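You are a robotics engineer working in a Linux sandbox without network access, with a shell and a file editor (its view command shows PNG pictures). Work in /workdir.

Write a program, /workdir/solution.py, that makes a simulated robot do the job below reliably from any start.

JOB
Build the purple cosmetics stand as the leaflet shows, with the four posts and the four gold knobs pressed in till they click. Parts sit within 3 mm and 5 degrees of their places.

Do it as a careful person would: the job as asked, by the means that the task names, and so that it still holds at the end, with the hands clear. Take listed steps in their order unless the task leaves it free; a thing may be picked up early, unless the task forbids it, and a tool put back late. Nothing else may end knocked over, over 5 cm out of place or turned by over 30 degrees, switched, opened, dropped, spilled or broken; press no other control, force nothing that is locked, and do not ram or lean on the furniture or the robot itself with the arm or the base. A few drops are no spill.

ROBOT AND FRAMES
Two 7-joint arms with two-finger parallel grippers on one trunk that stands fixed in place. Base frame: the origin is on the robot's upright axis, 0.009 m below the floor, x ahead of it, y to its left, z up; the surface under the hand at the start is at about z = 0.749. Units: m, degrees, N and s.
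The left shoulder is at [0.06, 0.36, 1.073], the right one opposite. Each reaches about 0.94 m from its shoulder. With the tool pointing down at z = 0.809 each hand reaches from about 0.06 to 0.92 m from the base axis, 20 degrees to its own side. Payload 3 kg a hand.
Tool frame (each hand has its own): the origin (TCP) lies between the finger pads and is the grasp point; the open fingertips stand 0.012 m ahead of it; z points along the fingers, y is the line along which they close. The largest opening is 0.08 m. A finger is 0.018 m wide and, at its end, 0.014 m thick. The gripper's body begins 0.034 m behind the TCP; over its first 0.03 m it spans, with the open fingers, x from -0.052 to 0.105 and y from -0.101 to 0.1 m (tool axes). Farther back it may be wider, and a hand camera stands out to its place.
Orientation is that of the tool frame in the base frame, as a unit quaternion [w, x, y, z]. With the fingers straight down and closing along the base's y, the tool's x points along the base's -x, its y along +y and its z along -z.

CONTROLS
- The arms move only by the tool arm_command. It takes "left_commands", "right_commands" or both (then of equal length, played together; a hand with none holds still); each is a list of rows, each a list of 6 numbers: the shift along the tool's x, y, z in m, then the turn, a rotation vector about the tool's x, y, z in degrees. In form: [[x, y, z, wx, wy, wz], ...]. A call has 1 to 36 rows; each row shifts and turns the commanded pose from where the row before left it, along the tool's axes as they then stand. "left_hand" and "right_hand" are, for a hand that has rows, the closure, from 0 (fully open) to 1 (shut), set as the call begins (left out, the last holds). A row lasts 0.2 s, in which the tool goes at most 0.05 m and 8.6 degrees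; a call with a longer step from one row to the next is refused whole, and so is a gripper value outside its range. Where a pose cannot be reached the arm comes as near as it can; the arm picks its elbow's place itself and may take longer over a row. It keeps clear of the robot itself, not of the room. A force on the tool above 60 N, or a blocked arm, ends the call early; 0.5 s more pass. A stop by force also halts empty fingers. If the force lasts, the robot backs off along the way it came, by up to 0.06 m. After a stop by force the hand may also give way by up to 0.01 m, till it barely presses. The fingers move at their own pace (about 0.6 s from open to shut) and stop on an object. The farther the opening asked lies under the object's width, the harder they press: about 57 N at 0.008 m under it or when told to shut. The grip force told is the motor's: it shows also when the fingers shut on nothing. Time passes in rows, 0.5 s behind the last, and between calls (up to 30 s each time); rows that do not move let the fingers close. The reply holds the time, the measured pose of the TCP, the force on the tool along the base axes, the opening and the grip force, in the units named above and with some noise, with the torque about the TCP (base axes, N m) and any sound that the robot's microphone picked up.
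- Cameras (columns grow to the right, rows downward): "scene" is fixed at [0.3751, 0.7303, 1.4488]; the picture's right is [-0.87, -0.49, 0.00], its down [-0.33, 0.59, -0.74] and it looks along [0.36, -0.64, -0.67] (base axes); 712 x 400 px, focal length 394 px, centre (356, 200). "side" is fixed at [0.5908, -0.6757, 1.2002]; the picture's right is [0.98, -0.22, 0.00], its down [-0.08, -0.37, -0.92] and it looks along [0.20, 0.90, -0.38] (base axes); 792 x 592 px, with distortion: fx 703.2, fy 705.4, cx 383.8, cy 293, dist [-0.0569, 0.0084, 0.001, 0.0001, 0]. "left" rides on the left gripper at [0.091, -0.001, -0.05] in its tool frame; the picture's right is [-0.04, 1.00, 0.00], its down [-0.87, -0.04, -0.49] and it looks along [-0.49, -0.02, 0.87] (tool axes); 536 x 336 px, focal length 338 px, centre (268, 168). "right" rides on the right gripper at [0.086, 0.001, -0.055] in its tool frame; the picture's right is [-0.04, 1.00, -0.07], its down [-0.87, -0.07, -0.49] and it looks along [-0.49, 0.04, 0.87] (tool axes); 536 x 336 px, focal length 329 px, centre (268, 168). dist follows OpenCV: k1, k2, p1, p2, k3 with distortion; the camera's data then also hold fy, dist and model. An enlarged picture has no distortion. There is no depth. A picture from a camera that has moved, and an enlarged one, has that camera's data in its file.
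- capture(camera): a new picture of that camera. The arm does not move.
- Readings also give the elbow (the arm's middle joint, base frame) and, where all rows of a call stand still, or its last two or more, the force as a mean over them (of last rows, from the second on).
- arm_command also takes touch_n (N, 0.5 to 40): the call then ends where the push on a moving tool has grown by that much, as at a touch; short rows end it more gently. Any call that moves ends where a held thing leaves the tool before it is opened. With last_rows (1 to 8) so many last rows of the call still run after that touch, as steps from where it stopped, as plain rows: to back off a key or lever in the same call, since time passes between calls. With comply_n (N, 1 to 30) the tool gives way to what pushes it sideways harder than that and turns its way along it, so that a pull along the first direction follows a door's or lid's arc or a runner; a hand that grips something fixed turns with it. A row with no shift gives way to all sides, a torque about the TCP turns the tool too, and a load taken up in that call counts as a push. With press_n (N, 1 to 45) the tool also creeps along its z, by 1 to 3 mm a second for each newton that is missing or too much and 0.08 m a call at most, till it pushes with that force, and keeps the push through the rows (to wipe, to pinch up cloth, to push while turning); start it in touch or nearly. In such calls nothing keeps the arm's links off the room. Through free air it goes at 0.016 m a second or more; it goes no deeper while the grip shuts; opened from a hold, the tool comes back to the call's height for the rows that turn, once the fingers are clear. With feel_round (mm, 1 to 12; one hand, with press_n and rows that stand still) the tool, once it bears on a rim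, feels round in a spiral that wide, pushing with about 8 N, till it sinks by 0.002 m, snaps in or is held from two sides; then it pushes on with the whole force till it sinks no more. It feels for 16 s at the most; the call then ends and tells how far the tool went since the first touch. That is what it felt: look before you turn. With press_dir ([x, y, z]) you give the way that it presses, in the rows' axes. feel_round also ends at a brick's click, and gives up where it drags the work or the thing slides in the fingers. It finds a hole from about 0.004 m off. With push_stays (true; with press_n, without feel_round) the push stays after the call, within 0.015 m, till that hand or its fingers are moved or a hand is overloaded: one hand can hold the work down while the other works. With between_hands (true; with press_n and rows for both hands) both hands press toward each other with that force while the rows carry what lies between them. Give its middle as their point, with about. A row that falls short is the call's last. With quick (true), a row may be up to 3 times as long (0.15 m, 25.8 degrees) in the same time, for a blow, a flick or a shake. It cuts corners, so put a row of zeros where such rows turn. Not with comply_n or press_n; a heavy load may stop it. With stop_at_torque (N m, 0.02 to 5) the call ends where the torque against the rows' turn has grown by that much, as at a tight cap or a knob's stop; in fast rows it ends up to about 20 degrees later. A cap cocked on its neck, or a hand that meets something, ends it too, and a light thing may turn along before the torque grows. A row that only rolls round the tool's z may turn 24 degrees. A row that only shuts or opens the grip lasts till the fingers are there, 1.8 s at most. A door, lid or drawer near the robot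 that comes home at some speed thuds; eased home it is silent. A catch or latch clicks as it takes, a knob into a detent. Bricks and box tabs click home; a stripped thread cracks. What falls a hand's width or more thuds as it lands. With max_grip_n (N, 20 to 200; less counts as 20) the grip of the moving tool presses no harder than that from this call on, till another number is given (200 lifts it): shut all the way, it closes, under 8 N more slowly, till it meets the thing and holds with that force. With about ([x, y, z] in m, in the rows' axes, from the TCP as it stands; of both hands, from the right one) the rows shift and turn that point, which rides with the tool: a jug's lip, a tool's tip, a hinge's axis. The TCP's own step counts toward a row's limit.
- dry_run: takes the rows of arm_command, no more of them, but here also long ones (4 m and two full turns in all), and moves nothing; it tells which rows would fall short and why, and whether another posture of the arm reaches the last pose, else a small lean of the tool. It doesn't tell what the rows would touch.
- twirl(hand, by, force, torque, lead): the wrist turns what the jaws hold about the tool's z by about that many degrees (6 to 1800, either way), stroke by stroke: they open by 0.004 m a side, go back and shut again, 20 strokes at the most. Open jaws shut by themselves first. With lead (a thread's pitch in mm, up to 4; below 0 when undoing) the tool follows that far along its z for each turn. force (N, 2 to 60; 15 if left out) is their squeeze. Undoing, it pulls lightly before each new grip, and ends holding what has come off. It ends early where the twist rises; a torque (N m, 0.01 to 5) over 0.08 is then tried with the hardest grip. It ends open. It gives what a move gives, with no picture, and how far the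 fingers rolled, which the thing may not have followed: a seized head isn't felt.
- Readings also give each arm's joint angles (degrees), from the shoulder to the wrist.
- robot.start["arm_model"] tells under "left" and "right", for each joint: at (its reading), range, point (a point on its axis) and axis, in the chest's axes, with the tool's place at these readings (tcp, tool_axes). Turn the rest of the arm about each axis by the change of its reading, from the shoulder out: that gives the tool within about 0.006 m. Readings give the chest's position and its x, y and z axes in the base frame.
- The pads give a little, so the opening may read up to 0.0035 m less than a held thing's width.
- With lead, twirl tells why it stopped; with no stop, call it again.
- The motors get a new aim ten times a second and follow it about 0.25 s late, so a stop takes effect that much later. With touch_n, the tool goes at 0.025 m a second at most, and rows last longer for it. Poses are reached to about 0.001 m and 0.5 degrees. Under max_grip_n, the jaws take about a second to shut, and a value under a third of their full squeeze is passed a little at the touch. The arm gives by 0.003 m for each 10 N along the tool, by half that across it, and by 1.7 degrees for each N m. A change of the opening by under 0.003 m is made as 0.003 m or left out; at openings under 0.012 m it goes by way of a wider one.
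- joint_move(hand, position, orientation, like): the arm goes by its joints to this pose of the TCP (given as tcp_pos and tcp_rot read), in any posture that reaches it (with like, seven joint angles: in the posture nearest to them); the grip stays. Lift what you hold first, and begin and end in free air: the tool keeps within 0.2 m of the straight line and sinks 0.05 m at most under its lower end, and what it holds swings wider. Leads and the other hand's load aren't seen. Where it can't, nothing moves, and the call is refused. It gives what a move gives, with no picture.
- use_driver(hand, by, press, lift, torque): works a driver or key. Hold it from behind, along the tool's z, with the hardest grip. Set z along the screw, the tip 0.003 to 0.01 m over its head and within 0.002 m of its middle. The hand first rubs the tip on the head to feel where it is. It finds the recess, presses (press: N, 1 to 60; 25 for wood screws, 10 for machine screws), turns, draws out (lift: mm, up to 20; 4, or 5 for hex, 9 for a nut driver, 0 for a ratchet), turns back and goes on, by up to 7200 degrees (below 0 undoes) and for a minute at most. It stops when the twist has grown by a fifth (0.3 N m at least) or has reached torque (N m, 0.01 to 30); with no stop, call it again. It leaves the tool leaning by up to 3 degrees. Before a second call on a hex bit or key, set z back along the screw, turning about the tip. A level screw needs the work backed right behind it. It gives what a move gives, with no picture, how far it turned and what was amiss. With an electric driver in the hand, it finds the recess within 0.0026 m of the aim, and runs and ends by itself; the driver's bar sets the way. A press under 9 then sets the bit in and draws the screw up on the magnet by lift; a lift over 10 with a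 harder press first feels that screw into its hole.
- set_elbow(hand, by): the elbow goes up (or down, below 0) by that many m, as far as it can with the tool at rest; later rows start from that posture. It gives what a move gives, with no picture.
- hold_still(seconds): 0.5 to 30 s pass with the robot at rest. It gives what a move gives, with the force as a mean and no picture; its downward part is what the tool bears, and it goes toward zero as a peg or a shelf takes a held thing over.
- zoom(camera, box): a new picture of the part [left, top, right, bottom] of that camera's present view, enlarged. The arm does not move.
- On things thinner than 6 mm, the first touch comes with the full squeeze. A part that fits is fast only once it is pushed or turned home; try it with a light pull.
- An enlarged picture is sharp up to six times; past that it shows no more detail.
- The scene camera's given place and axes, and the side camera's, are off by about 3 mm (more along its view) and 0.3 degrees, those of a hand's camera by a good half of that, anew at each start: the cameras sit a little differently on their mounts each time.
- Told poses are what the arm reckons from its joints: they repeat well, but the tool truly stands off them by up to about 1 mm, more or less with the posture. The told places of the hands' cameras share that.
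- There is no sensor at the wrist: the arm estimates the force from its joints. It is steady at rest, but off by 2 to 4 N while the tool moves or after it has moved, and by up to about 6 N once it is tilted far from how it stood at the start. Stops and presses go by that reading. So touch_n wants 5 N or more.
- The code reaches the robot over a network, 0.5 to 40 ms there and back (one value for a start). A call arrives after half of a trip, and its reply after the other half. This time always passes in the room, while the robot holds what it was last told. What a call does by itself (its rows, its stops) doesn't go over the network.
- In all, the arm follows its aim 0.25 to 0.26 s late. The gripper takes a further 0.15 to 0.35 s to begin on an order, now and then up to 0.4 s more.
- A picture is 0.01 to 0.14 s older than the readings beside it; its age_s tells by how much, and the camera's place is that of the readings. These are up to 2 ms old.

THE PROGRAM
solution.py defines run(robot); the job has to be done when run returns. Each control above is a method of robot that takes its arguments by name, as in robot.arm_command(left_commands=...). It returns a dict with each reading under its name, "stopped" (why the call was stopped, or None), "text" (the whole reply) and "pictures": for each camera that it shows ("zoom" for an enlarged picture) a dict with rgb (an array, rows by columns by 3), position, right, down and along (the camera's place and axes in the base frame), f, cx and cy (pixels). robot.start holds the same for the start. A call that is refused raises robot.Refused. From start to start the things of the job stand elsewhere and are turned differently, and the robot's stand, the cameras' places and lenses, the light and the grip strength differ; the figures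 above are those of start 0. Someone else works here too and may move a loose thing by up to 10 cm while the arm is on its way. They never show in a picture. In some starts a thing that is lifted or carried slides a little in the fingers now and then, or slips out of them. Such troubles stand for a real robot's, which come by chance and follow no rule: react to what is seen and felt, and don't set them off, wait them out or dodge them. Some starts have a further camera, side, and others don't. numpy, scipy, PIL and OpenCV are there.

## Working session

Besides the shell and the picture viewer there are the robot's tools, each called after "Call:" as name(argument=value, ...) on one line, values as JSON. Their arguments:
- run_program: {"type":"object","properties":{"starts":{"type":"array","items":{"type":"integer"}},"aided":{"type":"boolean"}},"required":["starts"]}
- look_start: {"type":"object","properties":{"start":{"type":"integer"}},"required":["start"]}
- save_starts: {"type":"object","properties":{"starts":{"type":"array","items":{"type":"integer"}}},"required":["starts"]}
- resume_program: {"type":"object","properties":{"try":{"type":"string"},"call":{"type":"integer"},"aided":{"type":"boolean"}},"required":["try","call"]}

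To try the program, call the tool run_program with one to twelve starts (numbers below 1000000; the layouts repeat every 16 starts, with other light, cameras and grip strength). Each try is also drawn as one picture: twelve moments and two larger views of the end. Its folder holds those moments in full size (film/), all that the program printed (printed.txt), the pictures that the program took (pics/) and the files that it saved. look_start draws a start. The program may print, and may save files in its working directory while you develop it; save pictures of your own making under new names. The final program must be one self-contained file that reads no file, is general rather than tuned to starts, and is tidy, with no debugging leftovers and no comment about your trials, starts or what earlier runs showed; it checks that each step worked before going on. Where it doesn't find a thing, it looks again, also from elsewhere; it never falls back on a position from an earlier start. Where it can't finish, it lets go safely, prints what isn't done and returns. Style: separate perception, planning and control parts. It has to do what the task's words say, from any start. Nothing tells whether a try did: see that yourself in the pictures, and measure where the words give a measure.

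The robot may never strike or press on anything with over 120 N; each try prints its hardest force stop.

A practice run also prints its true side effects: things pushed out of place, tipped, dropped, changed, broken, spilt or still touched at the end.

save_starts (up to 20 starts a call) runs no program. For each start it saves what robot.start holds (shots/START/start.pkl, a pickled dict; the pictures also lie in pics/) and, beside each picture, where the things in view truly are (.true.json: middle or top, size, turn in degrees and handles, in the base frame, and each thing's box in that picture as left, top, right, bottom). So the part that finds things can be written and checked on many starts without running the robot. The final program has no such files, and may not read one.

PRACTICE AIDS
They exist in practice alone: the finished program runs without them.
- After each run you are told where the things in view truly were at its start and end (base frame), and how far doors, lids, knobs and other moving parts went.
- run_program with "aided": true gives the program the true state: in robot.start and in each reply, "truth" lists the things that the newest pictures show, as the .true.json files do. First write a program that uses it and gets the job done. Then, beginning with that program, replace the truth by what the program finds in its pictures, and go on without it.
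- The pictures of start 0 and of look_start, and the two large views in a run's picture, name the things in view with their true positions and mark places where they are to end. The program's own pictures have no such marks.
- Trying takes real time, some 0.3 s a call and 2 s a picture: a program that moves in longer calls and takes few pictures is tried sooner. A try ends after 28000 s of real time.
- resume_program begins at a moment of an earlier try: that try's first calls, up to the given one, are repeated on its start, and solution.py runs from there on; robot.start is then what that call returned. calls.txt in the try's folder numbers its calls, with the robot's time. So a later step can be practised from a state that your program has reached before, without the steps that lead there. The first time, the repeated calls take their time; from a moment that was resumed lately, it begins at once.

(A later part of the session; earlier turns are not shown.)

```bash
cd /workdir && cat src/b_fit.py
```

```text
# ======================================================================================================
# Perception: pictures, and fitting a model to their edges
# ======================================================================================================

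def ramp(value, low, high):
    return np.clip((value - low) / (high - low), 0, 1)


def sample(image, pixels):
    flat = pixels.reshape(-1, 2).astype(np.float32)
    rows = np.pad(flat, ((0, -len(flat) % 512 or 512), (0, 0))).reshape(-1, 512, 2)
    values = cv2.remap(image, rows, None, cv2.INTER_LINEAR, borderMode=cv2.BORDER_REPLICATE)
    return values.reshape((-1,) + image.shape[2:])[:len(flat)].reshape(pixels.shape[:-1] + image.shape[2:])


def slopes(image):
    return [cv2.Sobel(image, cv2.CV_32F, *order, scale=1 / 8) for order in ((1, 0), (0, 1))]


@dataclass(eq=False)
class View:
    """A picture with its camera (x right, y down, z along), and the robot's parts that may hide things in it."""
    source: str
    rgb: np.ndarray
    pose: np.ndarray
    f: float
    middle: np.ndarray
    screens: list = field(default_factory=list)
    cast: tuple = (0.14, 0.29)      # the hue that this camera gives to the board; at first, that of pale wood
    maps: dict = field(default_factory=dict)

    @property
    def eye(self):
        return origin(self.pose)

    def project(self, points):
        q = (points - self.eye) @ self.pose[:3, :3]
        return self.middle + self.f * q[..., :2] / np.maximum(q[..., 2:], 1e-4)

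    def pixel_size(self, points):
        return np.maximum((points - self.eye) @ self.pose[:3, 2], 0.03) / self.f

    def frames(self, pixels, border=3):
        return np.all((pixels > border) & (pixels < np.array(self.rgb.shape[1::-1]) - 1 - border), -1)

    def shows(self, points, others=()):
        """Which points are in the picture and hidden neither by the robot nor by the other bodies."""
        seen = self.frames(self.project(points))
        for bodies, slack in ((self.screens, -2 * MM), (others, -0.3 * MM)):
            for body in bodies:
                seen[seen] = ~body.blocks(self.eye, points[seen], slack)
        return seen

    def kept(self, key, make):
        if key not in self.maps:
            self.maps[key] = make()
        return self.maps[key]

    def blurred(self, sigma):
        return self.kept(sigma, lambda: cv2.GaussianBlur(self.rgb.astype(np.float32), (0, 0), sigma))

    def tones(self):
        """Per pixel, how much redder and yellower than the board it is, and how bright; all as logarithms."""
        r, g, b = np.moveaxis(np.log(self.blurred(0.8) + 6), -1, 0)
        return np.dstack([r - g - self.cast[0], g - b - self.cast[1], g]).astype(np.float32)

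    def likeness(self, colour):
        """How much each pixel has this colour, 0 to about 1."""
        def make():
            red, yellow, bright = np.moveaxis(self.tones(), -1, 0)
            if colour == "purple":
                return ramp(yellow, -0.36, -0.52) * ramp(red, -0.16, -0.06)
            if colour == "white":
                return ramp(abs(yellow + 0.22), 0.19, 0.08) * ramp(abs(red + 0.08), 0.17, 0.08) * ramp(bright, 3.8, 4.2)
            if colour == "gold":
                return 4 * np.maximum(yellow - 0.8 * red, 0) * np.exp(1.3 * (bright - np.percentile(bright, 90)))
            hue = ramp(abs(yellow), 0.17, 0.09) * ramp(abs(red), 0.11, 0.05)
            return hue * ramp(bright - np.percentile(bright * hue, 95), -0.55, -0.25)
        return self.kept((colour, self.cast), make)

    def edge_field(self, colour, sigma):
        """Per pixel: the edge direction as (cos 2a, sin 2a), and the way out of the colour; both fade with contrast."""
        def make():
            image = self.blurred(sigma)
            gx, gy = [g * sigma / (image.mean(-1, keepdims=True) + 30) for g in slopes(image)]
            xx, yy, xy = [cv2.GaussianBlur(p.sum(-1), (0, 0), 0.7 * sigma) for p in (gx * gx, gy * gy, gx * gy)]
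            total = xx + yy + 0.02 ** 2
            cx, cy = [-g * sigma for g in slopes(cv2.GaussianBlur(self.likeness(colour), (0, 0), sigma))]
            size = np.hypot(cx, cy) + 0.15
            return np.dstack([(xx - yy) / total, 2 * xy / total, cx / size, cy / size]).astype(np.float32)
        return self.kept((colour, self.cast, sigma), make)


def octave(pixels):
    """The blur, out of a few, that suits a detail of so many pixels."""
    return float(0.8 * 1.5 ** np.clip(np.round(np.log(pixels / 0.8) / np.log(1.5)), 0, 7))


@dataclass
class Outline:
    """The edges of a body that a view should show."""
    view: View
    local: np.ndarray      # points on the body
    normal: np.ndarray     # across the edge in the picture; outward where it is the body's outline
    outer: np.ndarray      # whether it is
    found: np.ndarray = None      # the pixel where an edge was found
    strength: np.ndarray = None   # how clear that edge is, 0 to 1


def outline(body, view, others=(), gap=4):
    """The visible edges, a point about every gap pixels. The trays' rounded walls count only from afar."""
    size = view.pixel_size(body.centre)
    eye = body.local(view.eye)
    local, tangent = body.shape.edges(eye, max(gap * size, 0.7 * MM), gap * size > 3.5 * MM)
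    seen = view.frames(view.project(body.at(local)))
    local, tangent = local[seen], tangent[seen]
    lifted = local + 2.5 * MM * unit(eye - local)
    seen = ~body.shape.blocks(eye, lifted) & view.shows(body.at(lifted), others)
    sunk = body.shape.distance(local) < -1.2 * MM
    seen &= sunk | ~body.shape.blocks(eye, local)
    local, tangent = local[seen], tangent[seen]
    across = unit(np.cross(local - eye, tangent)) * max(1.5 * size, 0.6 * MM)
    ahead, behind = [body.shape.blocks(eye, eye + 3 * (local + s * across - eye), 0) for s in (1, -1)]
    across[ahead] *= -1
    normal = unit(view.project(body.at(local + tangent * MM)) - view.project(body.at(local)))[:, ::-1] * (1, -1)
    side = np.sum(normal * (view.project(body.at(local + across)) - view.project(body.at(local))), -1)
    return Outline(view, local, normal * np.sign(side)[:, None], ahead != behind)


def search(body, views, offsets, step, others=()):
    """Tries the body at all offsets, which lie step apart. Returns it at the best, and how well it matches there."""
    total, count = np.zeros(len(offsets)), 20
    for view in views:
        pixels = step / view.pixel_size(body.centre)
        edge = outline(body, view, others, gap=max(3, 1.3 * pixels))
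        nx, ny = edge.normal.T
        wanted = np.stack([nx * nx - ny * ny, 2 * nx * ny, nx * edge.outer, ny * edge.outer], -1)
        wanted[~edge.outer] *= 0.6
        pixel = view.project(body.at(edge.local) + offsets[:, None])
        seen = sample(view.edge_field(body.shape.colour, octave(0.5 * pixels)), pixel)
        total += np.einsum("onk,nk,on->o", seen, wanted, view.frames(pixel))
        count += len(nx)
    return body.moved(shift(offsets[total.argmax()])), total.max() / count


def trace(body, view, reach, others=()):
    """Looks across each edge of the body, reach to either side, for the edge in the picture."""
    edge = outline(body, view, others)
    points = body.at(edge.local)
    pixel = view.project(points)
    half = max(2.5, reach / view.pixel_size(points.mean(0) if len(points) else body.centre))
    sigma, step = octave(half / 7), half / 8
    across = pixel[:, None] + (np.arange(-12, 13) * step)[:, None] * edge.normal[:, None]
    along = edge.normal[:, None, ::-1] * (1, -1) * 1.2 * sigma
    before, on, after = [sample(view.blurred(sigma), across + k * along) for k in (-1, 0, 1)]
    level = on.mean((1, 2))[:, None] + 30
    slope = norm(np.gradient(before + on + after, axis=1)) / 3 / step * sigma / level
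    sideways = norm(after - before) / 2.4 / level
    clear = slope ** 2 / (slope ** 2 + 4 * sideways ** 2 + 0.012 ** 2)
    like = sample(view.likeness(body.shape.colour), across)
    leaves = np.clip(like[:, :-6] - like[:, 6:], -1, 1) * edge.outer[:, None]
    peak = (slope[:, 3:-3] >= slope[:, 2:-4]) & (slope[:, 3:-3] > slope[:, 4:-2])
    merit = peak * (np.sqrt(slope) * clear)[:, 3:-3] * np.exp(leaves - (np.arange(-9, 10) / 7) ** 2)
    i, k = np.arange(len(pixel)), merit.argmax(1) + 3
    a, b, c = slope[i, k - 1], slope[i, k], slope[i, k + 1]
    offset = (k - 12 + np.clip((c - a) / np.maximum(4 * b - 2 * a - 2 * c, 1e-9), -0.5, 0.5)) * step
    edge.found = pixel + offset[:, None] * edge.normal
    edge.strength = clear[i, k] * peak.any(1)
    return edge


def misfit(body, edge):
    """How far (m) each found edge lies from the model's, the way a point must go to close that, and pixel sizes."""
    view, points = edge.view, body.at(edge.local)
    pixel, size = view.project(points), view.pixel_size(points)
    depthwise = -np.sum(edge.normal * (pixel - view.middle), -1) / view.f
    way = np.column_stack([edge.normal, depthwise]) @ view.pose[:3, :3].T
    return np.sum(edge.normal * (edge.found - pixel), -1) * size, way, size


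def freedom(level=0.01, height=0.01, tilt=20 * DEG, yaw=20 * DEG, scale=1e-6):
    """How far a fit may be expected to shift, turn and resize a body."""
    return np.array([level, level, height, tilt, tilt, yaw, scale])


# How far a camera may be off in its own axes: anew with each posture of the arm, and for good on its mount.
POSTURE_DOUBT = np.repeat([0.6 * MM, 0.08 * DEG], 3)
MOUNT_DOUBT = np.array([2 * MM, 2 * MM, 4 * MM, 0.2 * DEG, 0.2 * DEG, 0.2 * DEG])


def adjusted(body, change):
    grown = replace(body, scale=body.scale * (1 + change[6]))
    return grown.moved(shift(change[:3]) @ about(body.centre, turn(change[3:6])) @ shift(body.centre - grown.centre))


def nudge(change):
    return shift(change[:3]) @ turn(change[3:])


@dataclass
class Fit:
    body: Body
    edges: list
    camera_errors: np.ndarray

    @property
    def views(self):
        return [edge.view for edge in self.edges]

    @cached_property
    def agreement(self):
        """Per view and edge point, whether the picture has a clear edge just there."""
        result = []
        for edge in self.edges:
            error, _, size = misfit(self.body, edge)
            result.append(edge.strength * (np.abs(error) < np.maximum(0.9 * size, 0.35 * MM)))
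        return result

    @property
    def quality(self):
        """The share of the expected edges that are there; the outline counts double."""
        weights = [1 + edge.outer for edge in self.edges]
        return sum(a @ w for a, w in zip(self.agreement, weights)) / (sum(w.sum() for w in weights) + 10)


def equations(body, edges):
    """The edges' misfits, how they change with the body and with each camera, their pixel sizes and strengths."""
    parts = []
    for k, edge in enumerate(edges):
        error, way, size = misfit(body, edge)
        points, axes = body.at(edge.local), edge.view.pose[:3, :3]
        lever = points - body.centre
        rates = np.zeros((len(points), 7 + 6 * len(edges)))
        rates[:, :7] = np.column_stack([way, np.cross(lever, way), np.sum(lever * way, -1)])
        rates[:, 7 + 6 * k:13 + 6 * k] = -np.hstack([way @ axes, np.cross(points - edge.view.eye, way) @ axes])
        parts.append((error, rates, size, edge.strength))
    return [np.concatenate(column) for column in zip(*parts)]


def refine(body, views, free, reach=0.003, others=(), doubt=POSTURE_DOUBT, mount_doubt=np.zeros(6)):
    """Draws the body, and the cameras within their doubt, onto the edges, looking in ever narrower bands."""
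    same_camera = [[a.source == b.source for a in views] for b in views]
    spread = np.kron(np.eye(len(views)), np.diag(doubt ** 2)) + np.kron(same_camera, np.diag(mount_doubt ** 2))
    prior = np.linalg.inv(block_diag(np.diag(free ** 2), spread))
    change, fitted, placed = np.zeros(len(prior)), body, views
    for band in np.geomspace(reach, 0.6 * MM, 5):
        edges = [trace(fitted, view, band, others) for view in placed]
        error, rates, size, strength = equations(fitted, edges)
        step = np.zeros_like(change)
        for tolerance in (0.8, 0.5, 0.3, 0.2, 0.2):
            left = (error - rates @ step) / np.maximum(tolerance * band, 0.6 * size)
            weight = strength / (1 + left ** 2) ** 2 / (size + 0.5 * MM) ** 2
            step = np.linalg.solve(rates.T * weight @ rates + prior, rates.T @ (weight * error) - prior @ change)
        change = change + step
        fitted = adjusted(body, change[:7])
        placed = [replace(view, pose=view.pose @ nudge(off)) for view, off in zip(views, change[7:].reshape(-1, 6))]
    return Fit(fitted, [replace(edge, view=view) for edge, view in zip(edges, placed)], change[7:].reshape(-1, 6))
```

```bash
cd /workdir && cat src/c_find.py
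```

```text
# ======================================================================================================
# Perception: finding the things on the table
# ======================================================================================================

PLAN_CELL = 4 * MM
PLAN = grid(np.arange(0.35, 1.15, PLAN_CELL), np.arange(-0.85, 0.85, PLAN_CELL), [0]).reshape(200, -1, 3)
TABLE_HEIGHTS = np.arange(0.68, 0.86, 0.01)


def votes(views, images, points):
    """The mean of the images at the points, over the views that frame them; less where only one does."""
    total, count = 0, 0
    for view, image in zip(views, images):
        pixels = view.project(points)
        framed = view.frames(pixels)
        total, count = total + sample(image, pixels) * framed, count + framed
    return (total / np.maximum(count, 1.7)).astype(np.float32)


def spots(view, colour, width, near):
    """The likeness of a colour where it stands out in patches narrower than width, at about the distance of near."""
    pixels = int(width / view.pixel_size(near)) | 1
    image = view.likeness(colour)
    return np.minimum(cv2.morphologyEx(image, cv2.MORPH_TOPHAT, np.ones((pixels, pixels), np.uint8)), 1)


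def peaks(score, count, apart, least):
    """The cells of the highest local maxima of a map over PLAN."""
    cells = np.argwhere((score == ndimage.maximum_filter(score, int(2 * apart / PLAN_CELL) | 1)) & (score > least))
    return sorted(map(tuple, cells), key=lambda cell: -score[cell])[:count]


def rectangles(image, length, width, count):
    """(Score, pose at z = 0) where a rectangle of this size is brightest against its border in a map over PLAN."""
    steps = span(np.hypot(length, width) / 2 + 0.04, PLAN_CELL)
    yaws, scores = np.arange(0, 180, 3) * DEG, []
    for yaw in yaws:
        local = np.abs(apply(turn(Z, -yaw), grid(steps, steps, [0]))).reshape(len(steps), -1, 3)
        outside = np.maximum(local[..., 0] - length / 2, local[..., 1] - width / 2)
        inner, border = outside < 0, (outside >= 0) & (outside < 0.025)
        kernel = inner / inner.sum() - 0.6 * border / border.sum()
        scores.append(cv2.filter2D(image, -1, kernel.astype(np.float32), borderType=cv2.BORDER_CONSTANT))
    score, yaw = np.max(scores, 0), yaws[np.argmax(scores, 0)]
    return [(score[cell], shift(PLAN[cell]) @ turn(Z, yaw[cell])) for cell in peaks(score, count, 0.03, 0.15)]


def square(half, step):
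    return grid(span(half, step), span(half, step), [0])


def cube(half, step):
    return grid(*[span(half, step)] * 3)


def best_match(guesses, views, offsets, step, others=(), count=1):
    """The few guesses that match best, each at its best offset."""
    matches = sorted((search(guess, views, offsets, step, others) for guess in guesses), key=lambda m: -m[1])
    return [body for body, _ in matches[:count]]


def turned_about_centre(body, rotations):
    return [body.moved(about(body.centre, turn(rotation))) for rotation in rotations]


def distinct(fits, apart, least):
    """The good fits, best first, without those that repeat a better one."""
    kept = []
    for fit in sorted(fits, key=lambda f: -f.quality):
        if fit.quality > least and all(norm(fit.body.centre - k.body.centre) > apart for k in kept):
            kept.append(fit)
    return kept


def tones_at(views, points, others=()):
    """The median tones of the points in the views that show them."""
    seen = [sample(view.tones(), view.project(points[view.shows(points, others)])) for view in views]
    return np.median(np.concatenate(seen + [np.zeros((1, 3))]), 0)


def shelf_level(views):
    """The height of the shelves' feet: at about that height the views agree best on what is purple."""
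    images = [view.likeness("purple") for view in views]
    return max(TABLE_HEIGHTS, key=lambda z: np.sum(votes(views, images, PLAN[::2, ::2] + z * Z) ** 3)) - 0.016


def find_shelves(views, levels, scale, count, others=()):
    """Up to so many shelves, with their feet near these levels. Steep tilts are tried last."""
    images, guesses, fits = [view.likeness("purple") for view in views], [], []
    for level in levels:
        purple = votes(views, images, PLAN + (level + 0.016) * Z)
        guesses += [(score, Body(TOP, shift(level * Z) @ pose, scale))
                    for score, pose in rectangles(purple, 0.2 * scale, 0.125 * scale, 4)]
    guesses.sort(key=lambda guess: -guess[0])
    for tilt, (_, guess) in product((0, 21 * DEG), guesses[:5]):
        good = distinct(fits, 0.05, 0.5)
        if len(good) < count and all(norm(fit.body.centre - guess.centre) > 0.09 for fit in good):
            turns = grid(span(tilt, 7 * DEG), span(tilt, 7 * DEG), span(4 * DEG, 4 * DEG))
            body, = best_match(turned_about_centre(guess, turns), views, cube(0.018, 0.006), 0.006, others)
            fits.append(refine(body, views, freedom(scale=0.03), 0.009, others, mount_doubt=MOUNT_DOUBT))
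    return [fit.body for fit in distinct(fits, 0.05, 0.4)[:count]]


def name_shelves(shelves, views):
    """Two shelves as (bottom, top): the darker is the bottom one."""
    floor = grid(span(0.07, 0.01), span(0.03, 0.01), [0.02])
    dark, light = sorted(shelves, key=lambda shelf: tones_at(views, shelf.at(floor))[2])
    return replace(dark, shape=BOTTOM), replace(light, shape=TOP)


def colour_cast(views, points, others):
    """The hue that the camera of these views gives to the board, from points that mostly lie on it."""
    return tuple((views[0].cast + tones_at(views, points, others)[:2]).tolist())


def find_board(views, level, scale, others):
    """The board with its top near this level; its y axis points away from the robot."""
    wood = votes(views, [view.likeness("wood") + 0.5 * view.likeness("purple") for view in views], PLAN + level * Z)
    half_length, half_width, thickness = BOARD.boxes[0, :, 1] * scale
    fits = []
    for _, pose in rectangles(wood, 2 * half_length, 2 * half_width, 2):
        guess = Body(BOARD, shift((level - thickness) * Z) @ pose @ turn(Z, np.pi * (pose[0, 1] < 0)), scale)
        yaws = turned_about_centre(guess, span(3 * DEG, 1.5 * DEG)[:, None] * Z)
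        body, = best_match(yaws, views, square(0.042, 0.006), 0.006, others)
        free = freedom(height=MM, tilt=1e-6, scale=0.005)
        fits.append(refine(body, views, free, 0.009, others, mount_doubt=MOUNT_DOUBT))
    return next((fit.body for fit in distinct(fits, 1.0, 0.3)), None)


def inset(board, points):
    """How far inside the board's edges points lie."""
    return (BOARD.boxes[0, :2, 1] - np.abs(board.local(points)[..., :2])).min(-1) * board.scale


def top_of(board):
    return board.at(2 * BOARD.middle)[2]


def ground(board, points):
    """The height of the board or the table under the points."""
    return np.where(inset(board, points) > 0, top_of(board), origin(board.pose)[2])


def standing(shape, views, board, places, others):
    """Fits of a part that stands upright near each of the places of its foot."""
    bodies = [search(Body(shape, shift(place), board.scale), views, square(0.009, 0.003), 0.003, others)[0]
              for place in places]
    return [refine(body, views, freedom(height=0.5 * MM, tilt=0.5 * DEG), 0.003, others) for body in bodies]


def fallen_posts(views, images, board, others):
    """Fits of posts that lie or lean: straight runs of white in the space over the table."""
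    near = PLAN[inset(board, PLAN) > -0.25]
    space = (near[:, None] + np.arange(0.008, 0.08, 0.005)[:, None] * Z + origin(board.pose) * Z).reshape(-1, 3)
    score = votes(views, images, space)
    cloud = space[np.argsort(-score)[:min(4000, np.sum(score > 0.4))]]
    for body in others:
        cloud = cloud[body.distance(cloud) > (0.006 if body.shape is POST else 0)]
    length, fits, random = 2 * POST.middle[2] * board.scale, [], np.random.default_rng(0)
    while len(cloud) > 10 and len(fits) < 10:
        a, b = random.choice(cloud, (2, 20000))
        apt = (norm(b - a) > 0.04) & (norm(b - a) < length)
        if not apt.any():
            break
        axes = unit(b - a)[apt]
        centres = (a + b)[apt] / 2 + axes * random.uniform(-0.02, 0.02, (apt.sum(), 1))
        runs = centres[:, None] + axes[:, None] * np.linspace(-length / 2, length / 2, 15)[:, None]
        rests = np.abs(runs[..., 2].min(1) - top_of(board) - 0.003) < 0.016
        best = np.argmax(votes(views, images, runs).mean(1) + 0.1 * rests)
        for axis in (axes[best], -axes[best]):
            guess = Body(POST, shift(centres[best] - axis * length / 2) @ turn(swing(Z, axis)), board.scale)
            offsets = grid(span(0.004, 0.004), span(0.004, 0.004), span(0.036, 0.003)) @ guess.pose[:3, :3].T
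            fits.append(refine(search(guess, views, offsets, 0.004, others)[0], views, freedom(), 0.006, others))
        cloud = cloud[segment_distance(runs[best, :1], runs[best, -1:], cloud)[0] > 0.018]
    return fits


def find_posts(views, board, count, others):
    """Up to so many loose posts."""
    images = [spots(view, "white", 0.06, board.centre) for view in views]
    feet = PLAN + ground(board, PLAN)[..., None] * Z
    score = np.mean([votes(views, images, feet + z * Z) for z in np.arange(0.015, 0.14, 0.012)], 0)
    places = [feet[cell] for cell in peaks(score * (inset(board, feet) > -0.25), 14, 0.01, 0.25)]
    fits = distinct(apart_from(standing(POST, views, board, places, others), others), 0.016, 0.43)
    if len(fits) < count:
        fallen = fallen_posts(views, images, board, others + [fit.body for fit in fits])
        fits += distinct(apart_from(fallen, others), 0.016, 0.43)
    return [squared(fit.body, board) for fit in fits[:count]]


def find_knobs(views, board, levels, count, others):
    """Up to so many loose knobs that lie near these levels. How they lie is only a guess from so far."""
    images, fits = [spots(view, "gold", 0.04, board.centre) for view in views], []
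    for level in levels:
        points = PLAN + (level + 0.007) * Z
        score = cv2.GaussianBlur(votes(views, images, points), (0, 0), 1.2) * (inset(board, points) > -0.25)
        for cell in peaks(score, 16, 0.012, 0.28):
            guess = Body(KNOB, shift(points[cell] - KNOB.middle), board.scale)
            body, _ = search(guess, views, cube(0.012, 0.003), 0.003, others)
            fits.append(refine(body, views, freedom(tilt=0.5 * DEG), 0.003, others))
            if 0.22 < fits[-1].quality < 0.48:
                fits.append(knob_attitude(fits[-1].body, views, others))
    return [squared(fit.body, board) for fit in distinct(apart_from(fits, others), 0.016, 0.4)[:count]]


def apart_from(fits, others):
    return [fit for fit in fits if all(body.distance(fit.body.centre) > 0.002 for body in others)]


def squared(part, board):
    """A round part with its y axis level; if it nearly stands on the board or the table, then exactly so."""
    foot = origin(part.pose)
    floor = ground(board, foot + square(0.005, 0.005))
    gap = min(foot[2] - floor, key=abs)
    if part.tilt < (8 if part.shape is KNOB else 2) * DEG and abs(gap) < 0.0025:
        return replace(part, pose=shift(foot - gap * Z))
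    return replace(part, pose=shift(foot) @ turn(Z, bearing(part.axis)) @ turn(Y, part.tilt))


def knob_attitude(knob, views, others):
    """Fits a knob whose place is known to a few millimetres: upright, leaning, on its side or upside down."""
    attitudes = [(0, 0), (180, 0), *product((35, 65, 90, 116, 150), range(0, 360, 30))]
    guesses = [replace(knob, pose=shift(knob.centre) @ turn(Z, a * DEG) @ turn(Y, t * DEG) @ shift(-KNOB.middle))
               for t, a in attitudes]
    matches = best_match(guesses, views, cube(0.003, 0.001), 0.001, others, count=4)
    matches += best_match(guesses[:2], views, cube(0.003, 0.001), 0.001, others)
    return max((refine(body, views, freedom(), 0.002, others) for body in matches), key=lambda fit: fit.quality)


def track(body, views, others, free, reach=0.012):
    """Fits a body again that may have been pushed a little along the table."""
    body, _ = search(body, views, square(reach, 0.002), 0.002, others)
    return refine(body, views, free, 0.003, others)


def fit_in_hand(part, tool, views, others):
    """Fits a held part, which may have slid or turned between the pads, in views whose cameras are set right."""
    slides = grid(span(0.012, 0.002), [0], span(0.018, 0.002)) @ tool[:3, :3].T
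    free = freedom(tilt=(1.5 if part.shape is KNOB else 5) * DEG)
    fits = []
    for turns in ([0.0], span(36 * DEG, (6 if part.shape is KNOB else 2) * DEG)):
        guesses = [part.moved(about(origin(tool), turn(tool[:3, 1], angle))) for angle in turns]
        fits += [refine(body, views, free, 0.003, others, doubt=POSTURE_DOUBT / 4)
                 for body in best_match(guesses, views, slides, 0.002, others, count=2)]
        if fits[0].quality > 0.6:
            break
    return max(fits, key=lambda fit: fit.quality + 0.05 * (fit is fits[0]))


def fit_closely(part, views, others):
    """Fits a loose post or knob in close views, whichever way round it lies."""
    part, _ = search(part, views, cube(0.009, 0.003), 0.003, others)
    if part.shape is KNOB:
        return knob_attitude(part, views, others)
    along = span(0.02, 0.002)[:, None] * part.axis
    both_ways = [search(body, views, along, 0.002, others)[0]
                 for body in turned_about_centre(part, np.outer([0, np.pi], part.pose[:3, 1]))]
    return max((refine(body, views, freedom(), 0.004, others) for body in both_ways), key=lambda fit: fit.quality)


def seen_in_depth(points, views, others):
    """Whether two of the views show a good share of the points from well apart."""
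    rays = [unit(view.eye - points.mean(0)) for view in views if view.shows(points, others).mean() > 0.25]
    return any(norm(a - b) > 0.45 for a, b in product(rays, rays))


def has_colour(body, views, others):
    inner = body.centre + 0.6 * (body.skin - body.centre)
    values = [sample(view.likeness(body.shape.colour), view.project(inner[view.shows(inner, others)])) for view in views]
    return np.median(np.concatenate(values + [[0]])) > 0.3


def levelled(shelf, board):
    """A shelf that nearly lies flat on the board, exactly so."""
    if shelf.tilt > 1.5 * DEG or abs(origin(shelf.pose)[2] - top_of(board)) > 0.004:
        return shelf
    return replace(shelf, pose=shift([*origin(shelf.pose)[:2], top_of(board)]) @ turn(Z, bearing(shelf.pose[:3, 0])))


def find_stand(views, last, held):
    """The scene with only the shelves, and what has clicked home, in it; None without the bottom shelf."""
    board, level = last.board, top_of(last.board)
    storey = SEATS[TOP_SEAT][1] * board.scale
    wanted = [shape for shape in (BOTTOM, TOP) if shape not in held]
    shelves = find_shelves(views, [level + storey[2]], board.scale, 1) if len(last.home) >= TOP_SEAT else []
    if shelves and TOP in wanted and shelves[0].tilt < 8 * DEG:
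        under = levelled(replace(shelves[0], pose=shift([*shelves[0].centre[:2], level])
                                 @ turn(Z, bearing(shelves[0].pose[:3, 0]))), board)
        named = {BOTTOM: under, TOP: shelves[0]}
    else:
        shelves += find_shelves(views, [level], board.scale, len(wanted) - len(shelves))
        named = dict(zip(wanted, name_shelves(shelves, views) if len(shelves) == 2 else shelves))
    if BOTTOM in wanted and BOTTOM not in named:
        return None
    for shape, shelf in named.items():
        others = [other for other in named.values() if other is not shelf]
        named[shape] = levelled(refine(Body(shape, shelf.pose, board.scale), views, freedom(), 0.005, others).body, board)
    scene = Scene(board, named.get(BOTTOM), [named[TOP]] if TOP in named else [], set(last.home), set(last.home))
    if scene.bottom and last.bottom and scene.bottom.pose[:3, 0] @ last.bottom.pose[:3, 0] < 0:
        scene.bottom = replace(scene.bottom, pose=scene.bottom.pose @ turn(Z, np.pi))
    if scene.bottom and scene.loose and len(last.home) >= TOP_SEAT:
        off = named[TOP].centre - scene.seat(TOP_SEAT).centre
        if TOP_SEAT in scene.home or (norm(off[:2]) < 0.005 and abs(off[2]) < 0.034):
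            scene.loose, scene.seated = [], scene.seated | {TOP_SEAT}
    return scene


def find_scene(views, last, held):
    """The scene anew. Of the last one it keeps the board and which parts are home. held: the shapes in the hands."""
    scene = find_stand(views, last, held)
    if not scene:
        return None
    for seat in scene.due() if scene.bottom else ():
        if seat != TOP_SEAT:
            others = scene.bodies()
            part, _ = search(scene.seat(seat), views, np.arange(0, 0.014, 0.002)[:, None] * Z, 0.002, others)
            fit = refine(part, views, freedom(level=MM, tilt=2 * DEG), 0.003, others)
            if fit.quality > 0.4 and has_colour(fit.body, views, others):
                scene.seated.add(seat)
    missing = {shape: sum(s is shape and n not in scene.seated for n, (s, _) in enumerate(SEATS)) - held.count(shape)
               for shape in (POST, KNOB)}
    levels = [top_of(scene.board)] + [origin(scene.seat(TOP_SEAT).pose)[2] + 0.008 for _ in scene.seated & {TOP_SEAT}]
    if missing[POST] > 0:
        scene.loose += find_posts(views, scene.board, missing[POST], scene.bodies())
    if missing[KNOB] > 0:
        scene.loose += find_knobs(views, scene.board, levels, missing[KNOB], scene.bodies())
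    return scene
```

```bash
cd /workdir && cat src/d_motion.py src/e_plan.py
```

```text
# ======================================================================================================
# Planning: reach, clearance and paths
# ======================================================================================================

DOWN = np.diag([-1.0, 1, -1, 1])        # fingers straight down, closing along y
ELBOW_UP = np.array([0, 20, 0, 100, 0, 60, 0]) * DEG
# Joint angles within which the arm is neither stretched out nor near a singular posture.
EASY_RANGE = np.array([(-90, 90), (-60, 90), (-90, 90), (42, 160), (-110, 110), (14, 160), (-360, 360)]) * DEG
TRAVEL_MARGIN = 0.02
ARM_MARGIN = 0.02


def tool_pose(way):
    """The pose for way = (x, y, z, lean as a rotation vector, yaw)."""
    return shift(way[..., :3]) @ turn(way[..., 3:6]) @ turn(Z, way[..., 6]) @ DOWN


def lean_of(pose):
    return np.arccos(np.clip(-pose[..., 2, 2], -1, 1))


class Kinematics:
    """One arm, with its elbow up."""

    def __init__(self, model, chest, tool):
        self.points = apply(chest, model["point"])
        self.axes = unit(np.array(model["axis"]) @ chest[:3, :3].T)
        self.readings, self.limits, self.tool = np.radians(model["at"]), np.radians(model["range"]), tool
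        self.wrist_sense = -np.sign(self.axes[6] @ tool[:3, 2])
        self.shoulder = self.points[0]

    def easy_yaw(self, position):
        """The yaw at which the last joint is in the middle of its range."""
        return bearing(position - self.shoulder) + self.wrist_sense * self.limits[6].mean()

    def way(self, pose):
        """The inverse of tool_pose, with the yaw that the wrist can take."""
        lean = swing(-Z, pose[..., :3, 2])
        easy = self.easy_yaw(origin(pose))
        yaw = easy + wrap(bearing(-(turn(-lean) @ pose)[..., :3, 0]) - easy)
        return np.concatenate([origin(pose), lean, yaw[..., None]], -1)

    def forward(self, joints):
        """For rows of joint angles: the tool's poses, and the joints' points and axes."""
        motion, points, axes = np.tile(np.eye(4), (len(joints), 1, 1)), [], []
        for point, axis, angle in zip(self.points, self.axes, (joints - self.readings).T):
            points.append(motion[:, :3, :3] @ point + origin(motion))
            axes.append(motion[:, :3, :3] @ axis)
            motion = motion @ about(point, turn(axis, angle))
        return motion @ self.tool, np.stack(points, 1), np.stack(axes, 1)

    def solve(self, poses):
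        """Joint angles for the poses, the joints' points, and whether the poses are met."""
        azimuth = bearing(origin(poses) - self.shoulder)
        joints = np.tile(ELBOW_UP, (len(poses), 1))
        joints[:, 0] = azimuth * np.sign(self.axes[0, 2])
        joints[:, 6] = (self.way(poses)[:, 6] - azimuth) * self.wrist_sense
        for _ in range(12):
            tool, points, axes = self.forward(joints)
            error = np.hstack([origin(poses) - origin(tool), 0.3 * rotvec(poses @ inverse(tool))])
            rates = np.concatenate([np.cross(axes, origin(tool)[:, None] - points), 0.3 * axes], -1)
            rates[:, 2] = 0
            step = rates @ np.linalg.solve(np.swapaxes(rates, 1, 2) @ rates + 1e-4 * np.eye(6), error[..., None])
            joints += step[..., 0] / np.maximum(1, np.abs(step).max(1) / 0.5)
        return joints, points, norm(error) < MM

    def strain(self, poses, spare=0.0):
        """How awkward each pose is: 0 where it is easy, inf where no joint angle would be left to spare."""
        joints, _, met = self.solve(poses)
        low, high = np.clip(EASY_RANGE, self.limits[:, :1] + 12 * DEG, self.limits[:, 1:] - 12 * DEG).T
        room = np.minimum(joints - low, high - joints).min(1)
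        return np.where(met & (room > spare), ramp(room, 30 * DEG, 0) ** 2, np.inf)

    def spheres(self, poses):
        """Per pose, spheres (x, y, z, radius) that cover the forearm and the hand."""
        points = self.solve(poses)[1]
        on_hand = np.array([(0, 0, -260, 60), (0, 0, -205, 70), (0, 0, -140, 60), (0, 70, -80, 62), (0, -70, -80, 62),
                            (0, 0, -80, 62), (0, 0, -20, 50), (95, 0, -62, 40)]) * MM
        centres = np.hstack([np.linspace(points[:, 3], points[:, 4], 7, axis=1), apply(poses, on_hand[:, :3])])
        radii = np.concatenate([np.full(7, 0.085), on_hand[:, 3]])
        return np.dstack([centres, np.broadcast_to(radii, centres.shape[:2])])


def gap_between(spheres, others):
    """For each set of spheres, its least distance from the other spheres."""
    gaps = norm(spheres[..., None, :3] - others[:, :3]) - spheres[..., None, 3] - others[:, 3]
    return gaps.min((-1, -2))


class Terrain:
    """The height of all that is on the table, as a map. What is clear of it can also rise straight up."""
    CELL, CORNER, CELLS = 2 * MM, np.array([0.1, -1.0]), (600, 1000)

    def __init__(self, height):
        self.height = np.broadcast_to(height, self.CELLS).astype(np.float32)
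        self.widened = {}

    @classmethod
    def places(cls):
        return (grid(*map(range, cls.CELLS), [0]) * cls.CELL + (*cls.CORNER, 0)).reshape(*cls.CELLS, 3)

    def cells(self, points):
        return tuple(np.clip(np.rint((points[..., k] - self.CORNER[k]) / self.CELL).astype(int), 0, self.CELLS[k] - 1)
                     for k in (0, 1))

    def with_bodies(self, bodies):
        terrain = Terrain(self.height)
        for body in bodies:
            points = body.at(body.shape.surface(1.3 * MM))
            np.maximum.at(terrain.height, self.cells(points), points[:, 2].astype(np.float32))
        return terrain

    def headroom(self, points, margin):
        """How high each set of points is over the highest thing within a margin around it."""
        if margin not in self.widened:
            steps = span(margin + self.CELL / 2, self.CELL)
            disc = np.hypot(*np.meshgrid(steps, steps)) <= margin + self.CELL / 2
            self.widened[margin] = cv2.dilate(self.height, disc.astype(np.uint8))
        return (points[..., 2] - self.widened[margin][self.cells(points)]).min(-1)


def terrain_of(scene, *without):
    """The scene as a terrain. The leaflet's place behind the board, and the next table, are kept free."""
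    places = Terrain.places()
    along, across, _ = np.moveaxis(scene.board.local(places) * scene.board.scale, -1, 0)
    behind = across - BOARD.boxes[0, 1, 1] * scene.board.scale
    leaflet = np.clip(2 * behind, 0, 0.275) * (np.abs(along) < 0.28)
    height = ground(scene.board, places) + np.maximum(leaflet, 0.275 * (np.abs(along) > 0.54))
    return Terrain(height).with_bodies(scene.bodies(*without))


def lift_needed(poses, cloud, terrain, margin=TRAVEL_MARGIN):
    """How far over each pose the tool has to be to travel. cloud: points of the hand and its load."""
    return np.maximum(0, TRAVEL_MARGIN - terrain.headroom(apply(poses, cloud), margin))


def route(kinematics, start, goal, cloud, terrain, other_arm):
    """Ways (see tool_pose) from straight over the start to straight over the goal, or None if there are none."""
    first, last = kinematics.way(start), kinematics.way(goal)
    length = norm((last - first)[:3]) + 0.13 * norm((last - first)[3:])
    share = np.linspace(0, 1, 4 + int(length / 0.01))[:, None]
    if gap_between(kinematics.spheres(goal[None]), other_arm)[0] < ARM_MARGIN:
        return None
    for margin in (TRAVEL_MARGIN, 0.008):
        options = []
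        for bend in square(0.14, 0.07) * min(1, length / 0.3):
            ways = first + share * (last - first)
            ways[:, :3] += 4 * share * (1 - share) * bend
            needed = ways[:, 2] + lift_needed(tool_pose(ways), cloud, terrain, margin)
            hill = np.minimum(np.maximum.accumulate(needed), np.maximum.accumulate(needed[::-1])[::-1])
            ways[:, 2] = ndimage.uniform_filter1d(ndimage.maximum_filter1d(hill, 5), 5, mode="nearest")
            options.append((ways[:, 2].max() + 0.4 * norm(bend), ways))
        for _, ways in sorted(options, key=lambda option: option[0]):
            poses = tool_pose(ways)
            if np.isfinite(kinematics.strain(poses, spare=-9 * DEG)).all():
                gaps = gap_between(kinematics.spheres(poses), other_arm)
                if gaps.min() > min(ARM_MARGIN, gap_between(kinematics.spheres(start[None]), other_arm)[0] - 0.005):
                    return ways
    return None


# ======================================================================================================
# Planning: viewpoints, grasps and places
# ======================================================================================================

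def parking_pose(kinematics):
    """High up in front of the arm's own shoulder."""
    outward = np.sign(kinematics.shoulder[1])
    return shift(kinematics.shoulder + (0.42, 0.08 * outward, 0.05)) @ DOWN


def thinned(points, count):
    return points[np.random.default_rng(0).permutation(len(points))[:count]]


def widened(points):
    return (thinned(points, 300)[:, None] + grid(*[[-0.014, 0.014]] * 3)).reshape(-1, 3)


def viewpoints(arm, aims, distances, subjects, earlier, terrain, other_arm):
    """Tool poses, best first, from which the camera sees most of the subjects, and not as the earlier views did.

    subjects: pairs of points and of the bodies that may hide them.
    """
    poses = [arm.pose]
    for azimuth, slope in product(np.arange(0, 360, 20) * DEG, np.array([34, 48, 62]) * DEG):
        camera = turn(Z, azimuth) @ turn(Y, slope - np.pi / 2) @ DOWN @ turn(Z, np.pi / 2)
        past_fingers = turn(X, -7 * DEG) @ inverse(arm.mount)
        poses += [shift(aim) @ camera @ shift(-distance * Z) @ past_fingers for aim in aims for distance in distances]
    poses = np.array(poses)
    travel = np.abs(arm.kinematics.way(poses) - arm.kinematics.way(arm.pose)) @ np.repeat([0.15, 0.02], [3, 4])
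    cost = 0.2 * arm.kinematics.strain(poses) + travel + 0.05
    cost[gap_between(arm.kinematics.spheres(poses), other_arm) < 2 * ARM_MARGIN] = np.inf
    cost[0], options = 0, []
    seen_before = [[(unit(view.eye - points), view.shows(points, hiding)) for view in earlier]
                   for points, hiding in subjects]
    for k in np.flatnonzero(np.isfinite(cost)):
        if k and lift_needed(shift(-0.015 * Z) @ poses[k], arm.cloud, terrain) > 0:
            continue
        sight, gains = arm.sight(poses[k]), []
        for (points, hiding), before in zip(subjects, seen_before):
            worth = sight.shows(points, hiding) * ramp(norm(points - sight.eye), 2.2 * max(distances), min(distances))
            for ray, shown in before:
                worth = worth * np.where(shown, 0.1 + 0.7 * ramp(norm(unit(sight.eye - points) - ray), 0, 0.9), 1)
            gains.append(worth.mean())
        options.append((cost[k] - np.mean(np.log(np.add(gains, 0.005))), k))
    return [poses[k] for _, k in sorted(options)]


@dataclass
class Hold:
    """A way to hold a part: the tool's pose in the part's frame, up to a turn about the part's axis."""
    pose: np.ndarray
    width: float
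    opening: float
    cost: float


@lru_cache(maxsize=None)
def holds(shape, scale):
    """All holds, plainest first: along the axis, pitched about the closing line, set off, or opened less."""
    # (height of the TCP on the part, width there, cost), in mm
    grips = {POST: [(123 * scale, 11, 0), (106 * scale + 18, 11, 0.05), (66 * scale, 18, 0.6)],
             KNOB: [(16.5, 22, 0), (18.5, 22, 0.1), (10, 22, 0.5), (3, 22, 0.7)]}.get(shape, [(23, 4, 0)])
    facing = np.eye(4) if shape.round else turn(Z, np.pi / 2)
    result = []
    for (height, width, cost), pitch, off, gap in product(grips, range(-165, 181, 15), (0, 3, 6, 8.5), (8, 3.5)):
        pose = facing @ shift(np.array([off * np.sign(pitch), 0, height]) * MM) @ turn(Y, pitch * DEG) @ DOWN
        opening = (width * scale + 2 * gap) * MM
        if (not off or (pitch and shape.round)) and hand(pose, opening).distance(shape.skin * scale).min() > MM:
            awkward = 0.3 * min(abs(pitch) / 45, 1.5) ** 2 + 0.06 * off + 0.1 * (8 - gap)
            result.append(Hold(pose, width * scale * MM, opening, cost + awkward))
    return sorted(result, key=lambda hold: hold.cost)


def same_poses(shape, poses):
    """The poses with all the turns about the shape's axis that leave it alike."""
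    turns = turn(Z, np.arange(0, 360, 15 if shape.round else 180) * DEG)
    return (np.reshape(poses, (-1, 1, 4, 4)) @ turns).reshape(-1, 4, 4)


def pose_costs(kinematics, poses, opening, terrain, load=None):
    """For each tool pose, how steep, cramped and far it is; inf where the hand can't be there and rise from there."""
    cost = np.where(lean_of(poses) < 52 * DEG, 0.3 * (lean_of(poses) / (45 * DEG)) ** 2, np.inf)
    whole = hand(np.eye(4), opening).skin
    for cloud, margin, penalty in ((fingers(np.eye(4), opening).skin, 2, np.inf), (whole, 2, np.inf),
                                   (whole, 4, 1.0), (whole, 8, 0.4), (whole, 14, 0.15)):
        able = np.flatnonzero(np.isfinite(cost))
        cost[able[terrain.headroom(apply(poses[able], cloud), margin * MM) < 1.5 * MM]] += penalty
    able = np.isfinite(cost)
    if able.any():
        poses = poses[able]
        lift = lift_needed(poses, np.concatenate([whole, load.skin]) if load else whole, terrain)
        risen = kinematics.strain(shift((lift[:, None] + 0.03) * Z) @ poses, spare=-7 * DEG)
        twist = kinematics.way(poses)[:, 6] - kinematics.easy_yaw(origin(poses))
        cost[able] += kinematics.strain(poses) + 0.2 * risen + 0.04 * twist ** 2
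    return cost


def as_held(part, hold):
    return replace(part, pose=inverse(hold.pose))


def best_pose(arm, load, opening, goals, terrain):
    """(Cost, tool pose, goal) that best has the load, a body in the tool frame, at one of the goals."""
    poses = same_poses(load.shape, [goal.pose for goal in goals]) @ inverse(load.pose)
    turns = len(poses) // len(goals)
    cost = pose_costs(arm.kinematics, poses, opening, terrain, load) + np.repeat([g.cost for g in goals], turns)
    return cost.min(), poses[cost.argmin()], goals[cost.argmin() // turns]


@dataclass
class Goal:
    """A pose for a part: on a seat of the stand, or else set down."""
    pose: np.ndarray
    cost: float = 0.0
    seat: int = None


@dataclass
class Transfer:
    """How a part is to be taken so that it can get to its goal."""
    cost: float
    arm: object
    part: Body
    hold: Hold
    grasp: np.ndarray
    goal: Goal


def plan_transfer(arms, scene, part, goals, limit=np.inf):
    """The best transfer of the part to one of the goals that costs less than the limit, or None."""
    terrain, best = terrain_of(scene, part), None
    for hold, arm in product(holds(part.shape, part.scale) if goals else (), arms):
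        if hold.cost < limit and norm(part.centre - arm.kinematics.shoulder) < 1.02:
            cost, grasp, _ = best_pose(arm, as_held(part, hold), hold.opening, [Goal(part.pose)], terrain)
            if hold.cost + cost < limit:
                more, _, goal = best_pose(arm, as_held(part, hold), hold.opening, goals, terrain)
                if hold.cost + cost + more < limit:
                    best = Transfer(hold.cost + cost + more, arm, part, hold, grasp, goal)
                    limit = best.cost - 0.1
    return best


def seat_goals(scene):
    return [Goal(scene.seat(n).pose, seat=n) for n in scene.due() if n not in scene.seated]


def free_places(arms, scene, part, terrain):
    """A few roomy places on the board for the part, as near to both arms as may be."""
    level, places = top_of(scene.board), Terrain.places()
    low, tall = [ndimage.distance_transform_edt(free) * Terrain.CELL
                 for free in (np.abs(terrain.height - level) < 2 * MM, terrain.height < level + 0.05)]
    radius = norm(part.shape.skin[:, :2]).max() * part.scale
    reach = np.max([norm((places - arm.kinematics.shoulder)[..., :2]) for arm in arms], 0)
    cost = ramp(low - radius, 0.05, 0) + ramp(tall - radius, 0.12, 0) + 3 * np.maximum(reach - 0.72, 0)
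    cost[low < 0.6 * radius + 0.01] = np.inf
    chosen = []
    while len(chosen) < 6 and np.isfinite(cost.min()):
        cell = np.unravel_index(cost.argmin(), cost.shape)
        chosen.append((cost[cell], places[cell] + level * Z))
        cost[norm(places - places[cell]) < 0.06] = np.inf
    return chosen


RESTING_TILTS = {POST: (0, 90), KNOB: (0, 90, 116), BOTTOM: (0,), TOP: (0,)}


def resting_goals(arms, scene, part, tilts=None, keep_free=()):
    """Free poses for the part to lie in: best upright, else with its top toward the robot."""
    terrain, goals = terrain_of(scene, part).with_bodies(keep_free), []
    for (cost, place), tilt in product(free_places(arms, scene, part, terrain), tilts or RESTING_TILTS[part.shape]):
        for away in [0.0] if part.shape.round and not tilt else span(np.pi, 30 * DEG)[1:]:
            lying = replace(part, pose=turn(Z, np.pi + away) @ turn(Y, tilt * DEG))
            lowest = lying.at(part.shape.surface(1.3 * MM))[:, 2].min()
            lying = lying.moved(shift(place - lying.centre * (1, 1, 0) - lowest * Z))
            if terrain.headroom(lying.skin, 0.008) > -MM:
                goals.append(Goal(lying.pose, cost + tilt / 45 + 0.4 * abs(away) * (tilt > 0)))
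    return goals


def plan_relay(arms, scene, part, goals, keep_free=()):
    """A transfer that sets the part down where it can go on to the goals from, or at least lies better."""
    for tilt in RESTING_TILTS[part.shape]:
        stops = resting_goals(arms, scene, part, [tilt], keep_free) if tilt * DEG < part.tilt + 15 * DEG else []
        for _ in range(4):
            transfer = plan_transfer(arms, scene, part, stops)
            if not transfer:
                break
            moved = replace(part, pose=transfer.goal.pose)
            then = replace(scene, loose=[moved if body is part else body for body in scene.loose])
            if not goals or tilt * DEG < part.tilt - 15 * DEG or plan_transfer(arms, then, moved, goals):
                return transfer
            stops = [stop for stop in stops if norm(origin(stop.pose - moved.pose)) > 0.02]
    return None


def building_sites(arms, scene):
    """Poses for the bottom shelf, best first: wholly on the board, clear of the loose parts, in reach, and near."""
    bottom, board = scene.bottom, scene.board
    moves = grid(span(0.2, 0.01), span(0.2, 0.01), span(np.pi / 2, 10 * DEG))
    feet = (origin(bottom.pose) + moves) * (1, 1, 0) + top_of(board) * Z
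    poses = shift(feet) @ turn(Z, bearing(bottom.pose[:3, 0]) + moves[:, 2])
    sockets = apply(poses, np.column_stack([CORNERS, np.zeros(4)]) * MM * bottom.scale)
    stays = ~moves.any(1) & (bottom.tilt < 1.5 * DEG)
    fits = inset(board, sockets).min(1) > np.where(stays, 0.01, 0.018)
    moves, poses, sockets, stays = moves[fits], poses[fits], sockets[fits], stays[fits]
    cost = np.where(stays, 0, 0.5 + 2 * norm(moves[:, :2]) + 0.15 * np.abs(moves[:, 2]))
    cost += ramp(board.local(sockets)[..., 1].max(1), 0.11, 0.15)
    for body in scene.bodies(bottom):
        outside = np.abs(apply(inverse(poses), thinned(body.skin, 300))[..., :2]) - BOTTOM.skin.max(0)[:2] * bottom.scale
        gap = norm(np.maximum(outside, 0)).min(1)
        if body.shape is KNOB:
            cost += 0.5 * ramp(gap, 0.06, 0.035)
        else:
            cost[~stays & (gap < (0.025 if body.shape is POST else 0.01))] = np.inf
            cost += 0.2 * ramp(gap, 0.05, 0.01)
        if body.shape is not RINGS:
            ends = origin(poses)[:, None] if body.shape is TOP else sockets
            far = [[ramp(norm((points - arm.kinematics.shoulder)[..., :2]), 0.74, 1.0) ** 2
                    for points in (ends, body.centre)] for arm in arms]
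            cost += 3 * np.min([there.mean(1) + here for there, here in far], 0)
    return [Goal(poses[k], cost[k]) for k in np.argsort(cost)[:400] if np.isfinite(cost[k])]


def knobs_in_the_way(arms, scene, site):
    """The loose knobs that lie on the site, or could not well be taken once the stand is built there."""
    built = replace(scene, bottom=replace(scene.bottom, pose=site), seated=set(range(TOP_SEAT + 1)),
                    loose=[body for body in scene.loose if body.shape is KNOB])
    gaps = [(knob, built.bottom.distance(knob.centre)) for knob in built.loose]
    return [knob for knob, gap in gaps if gap < 0.02 or (gap < 0.07 and not plan_transfer(
        arms, built, knob, [Goal(built.seat(n).pose) for n in range(TOP_SEAT + 1, len(SEATS))], limit=2.5))]


def fingertip_pose(arms, scene, seat):
    """(Arm, tool pose) with the shut fingers' tip on top of the seat's part, or None."""
    top = scene.seat(seat).at(2 * SEATS[seat][0].middle)
    half_width, tip = FINGER[0][0] * MM, FINGER[0][4] * MM
    poses = np.array([shift(top) @ turn(Z, yaw * DEG) @ turn(Y, pitch * DEG) @ DOWN
                      @ shift([half_width * np.sign(pitch), 0, -tip])
                      for yaw in range(0, 360, 15) for pitch in (0, -15, 15, -30, 30)])
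    costs = np.array([pose_costs(arm.kinematics, poses, 0, terrain_of(scene, seat)) + lean_of(poses) for arm in arms])
    which, k = np.unravel_index(costs.argmin(), costs.shape)
    return (arms[which], poses[k]) if np.isfinite(costs.min()) else None
```

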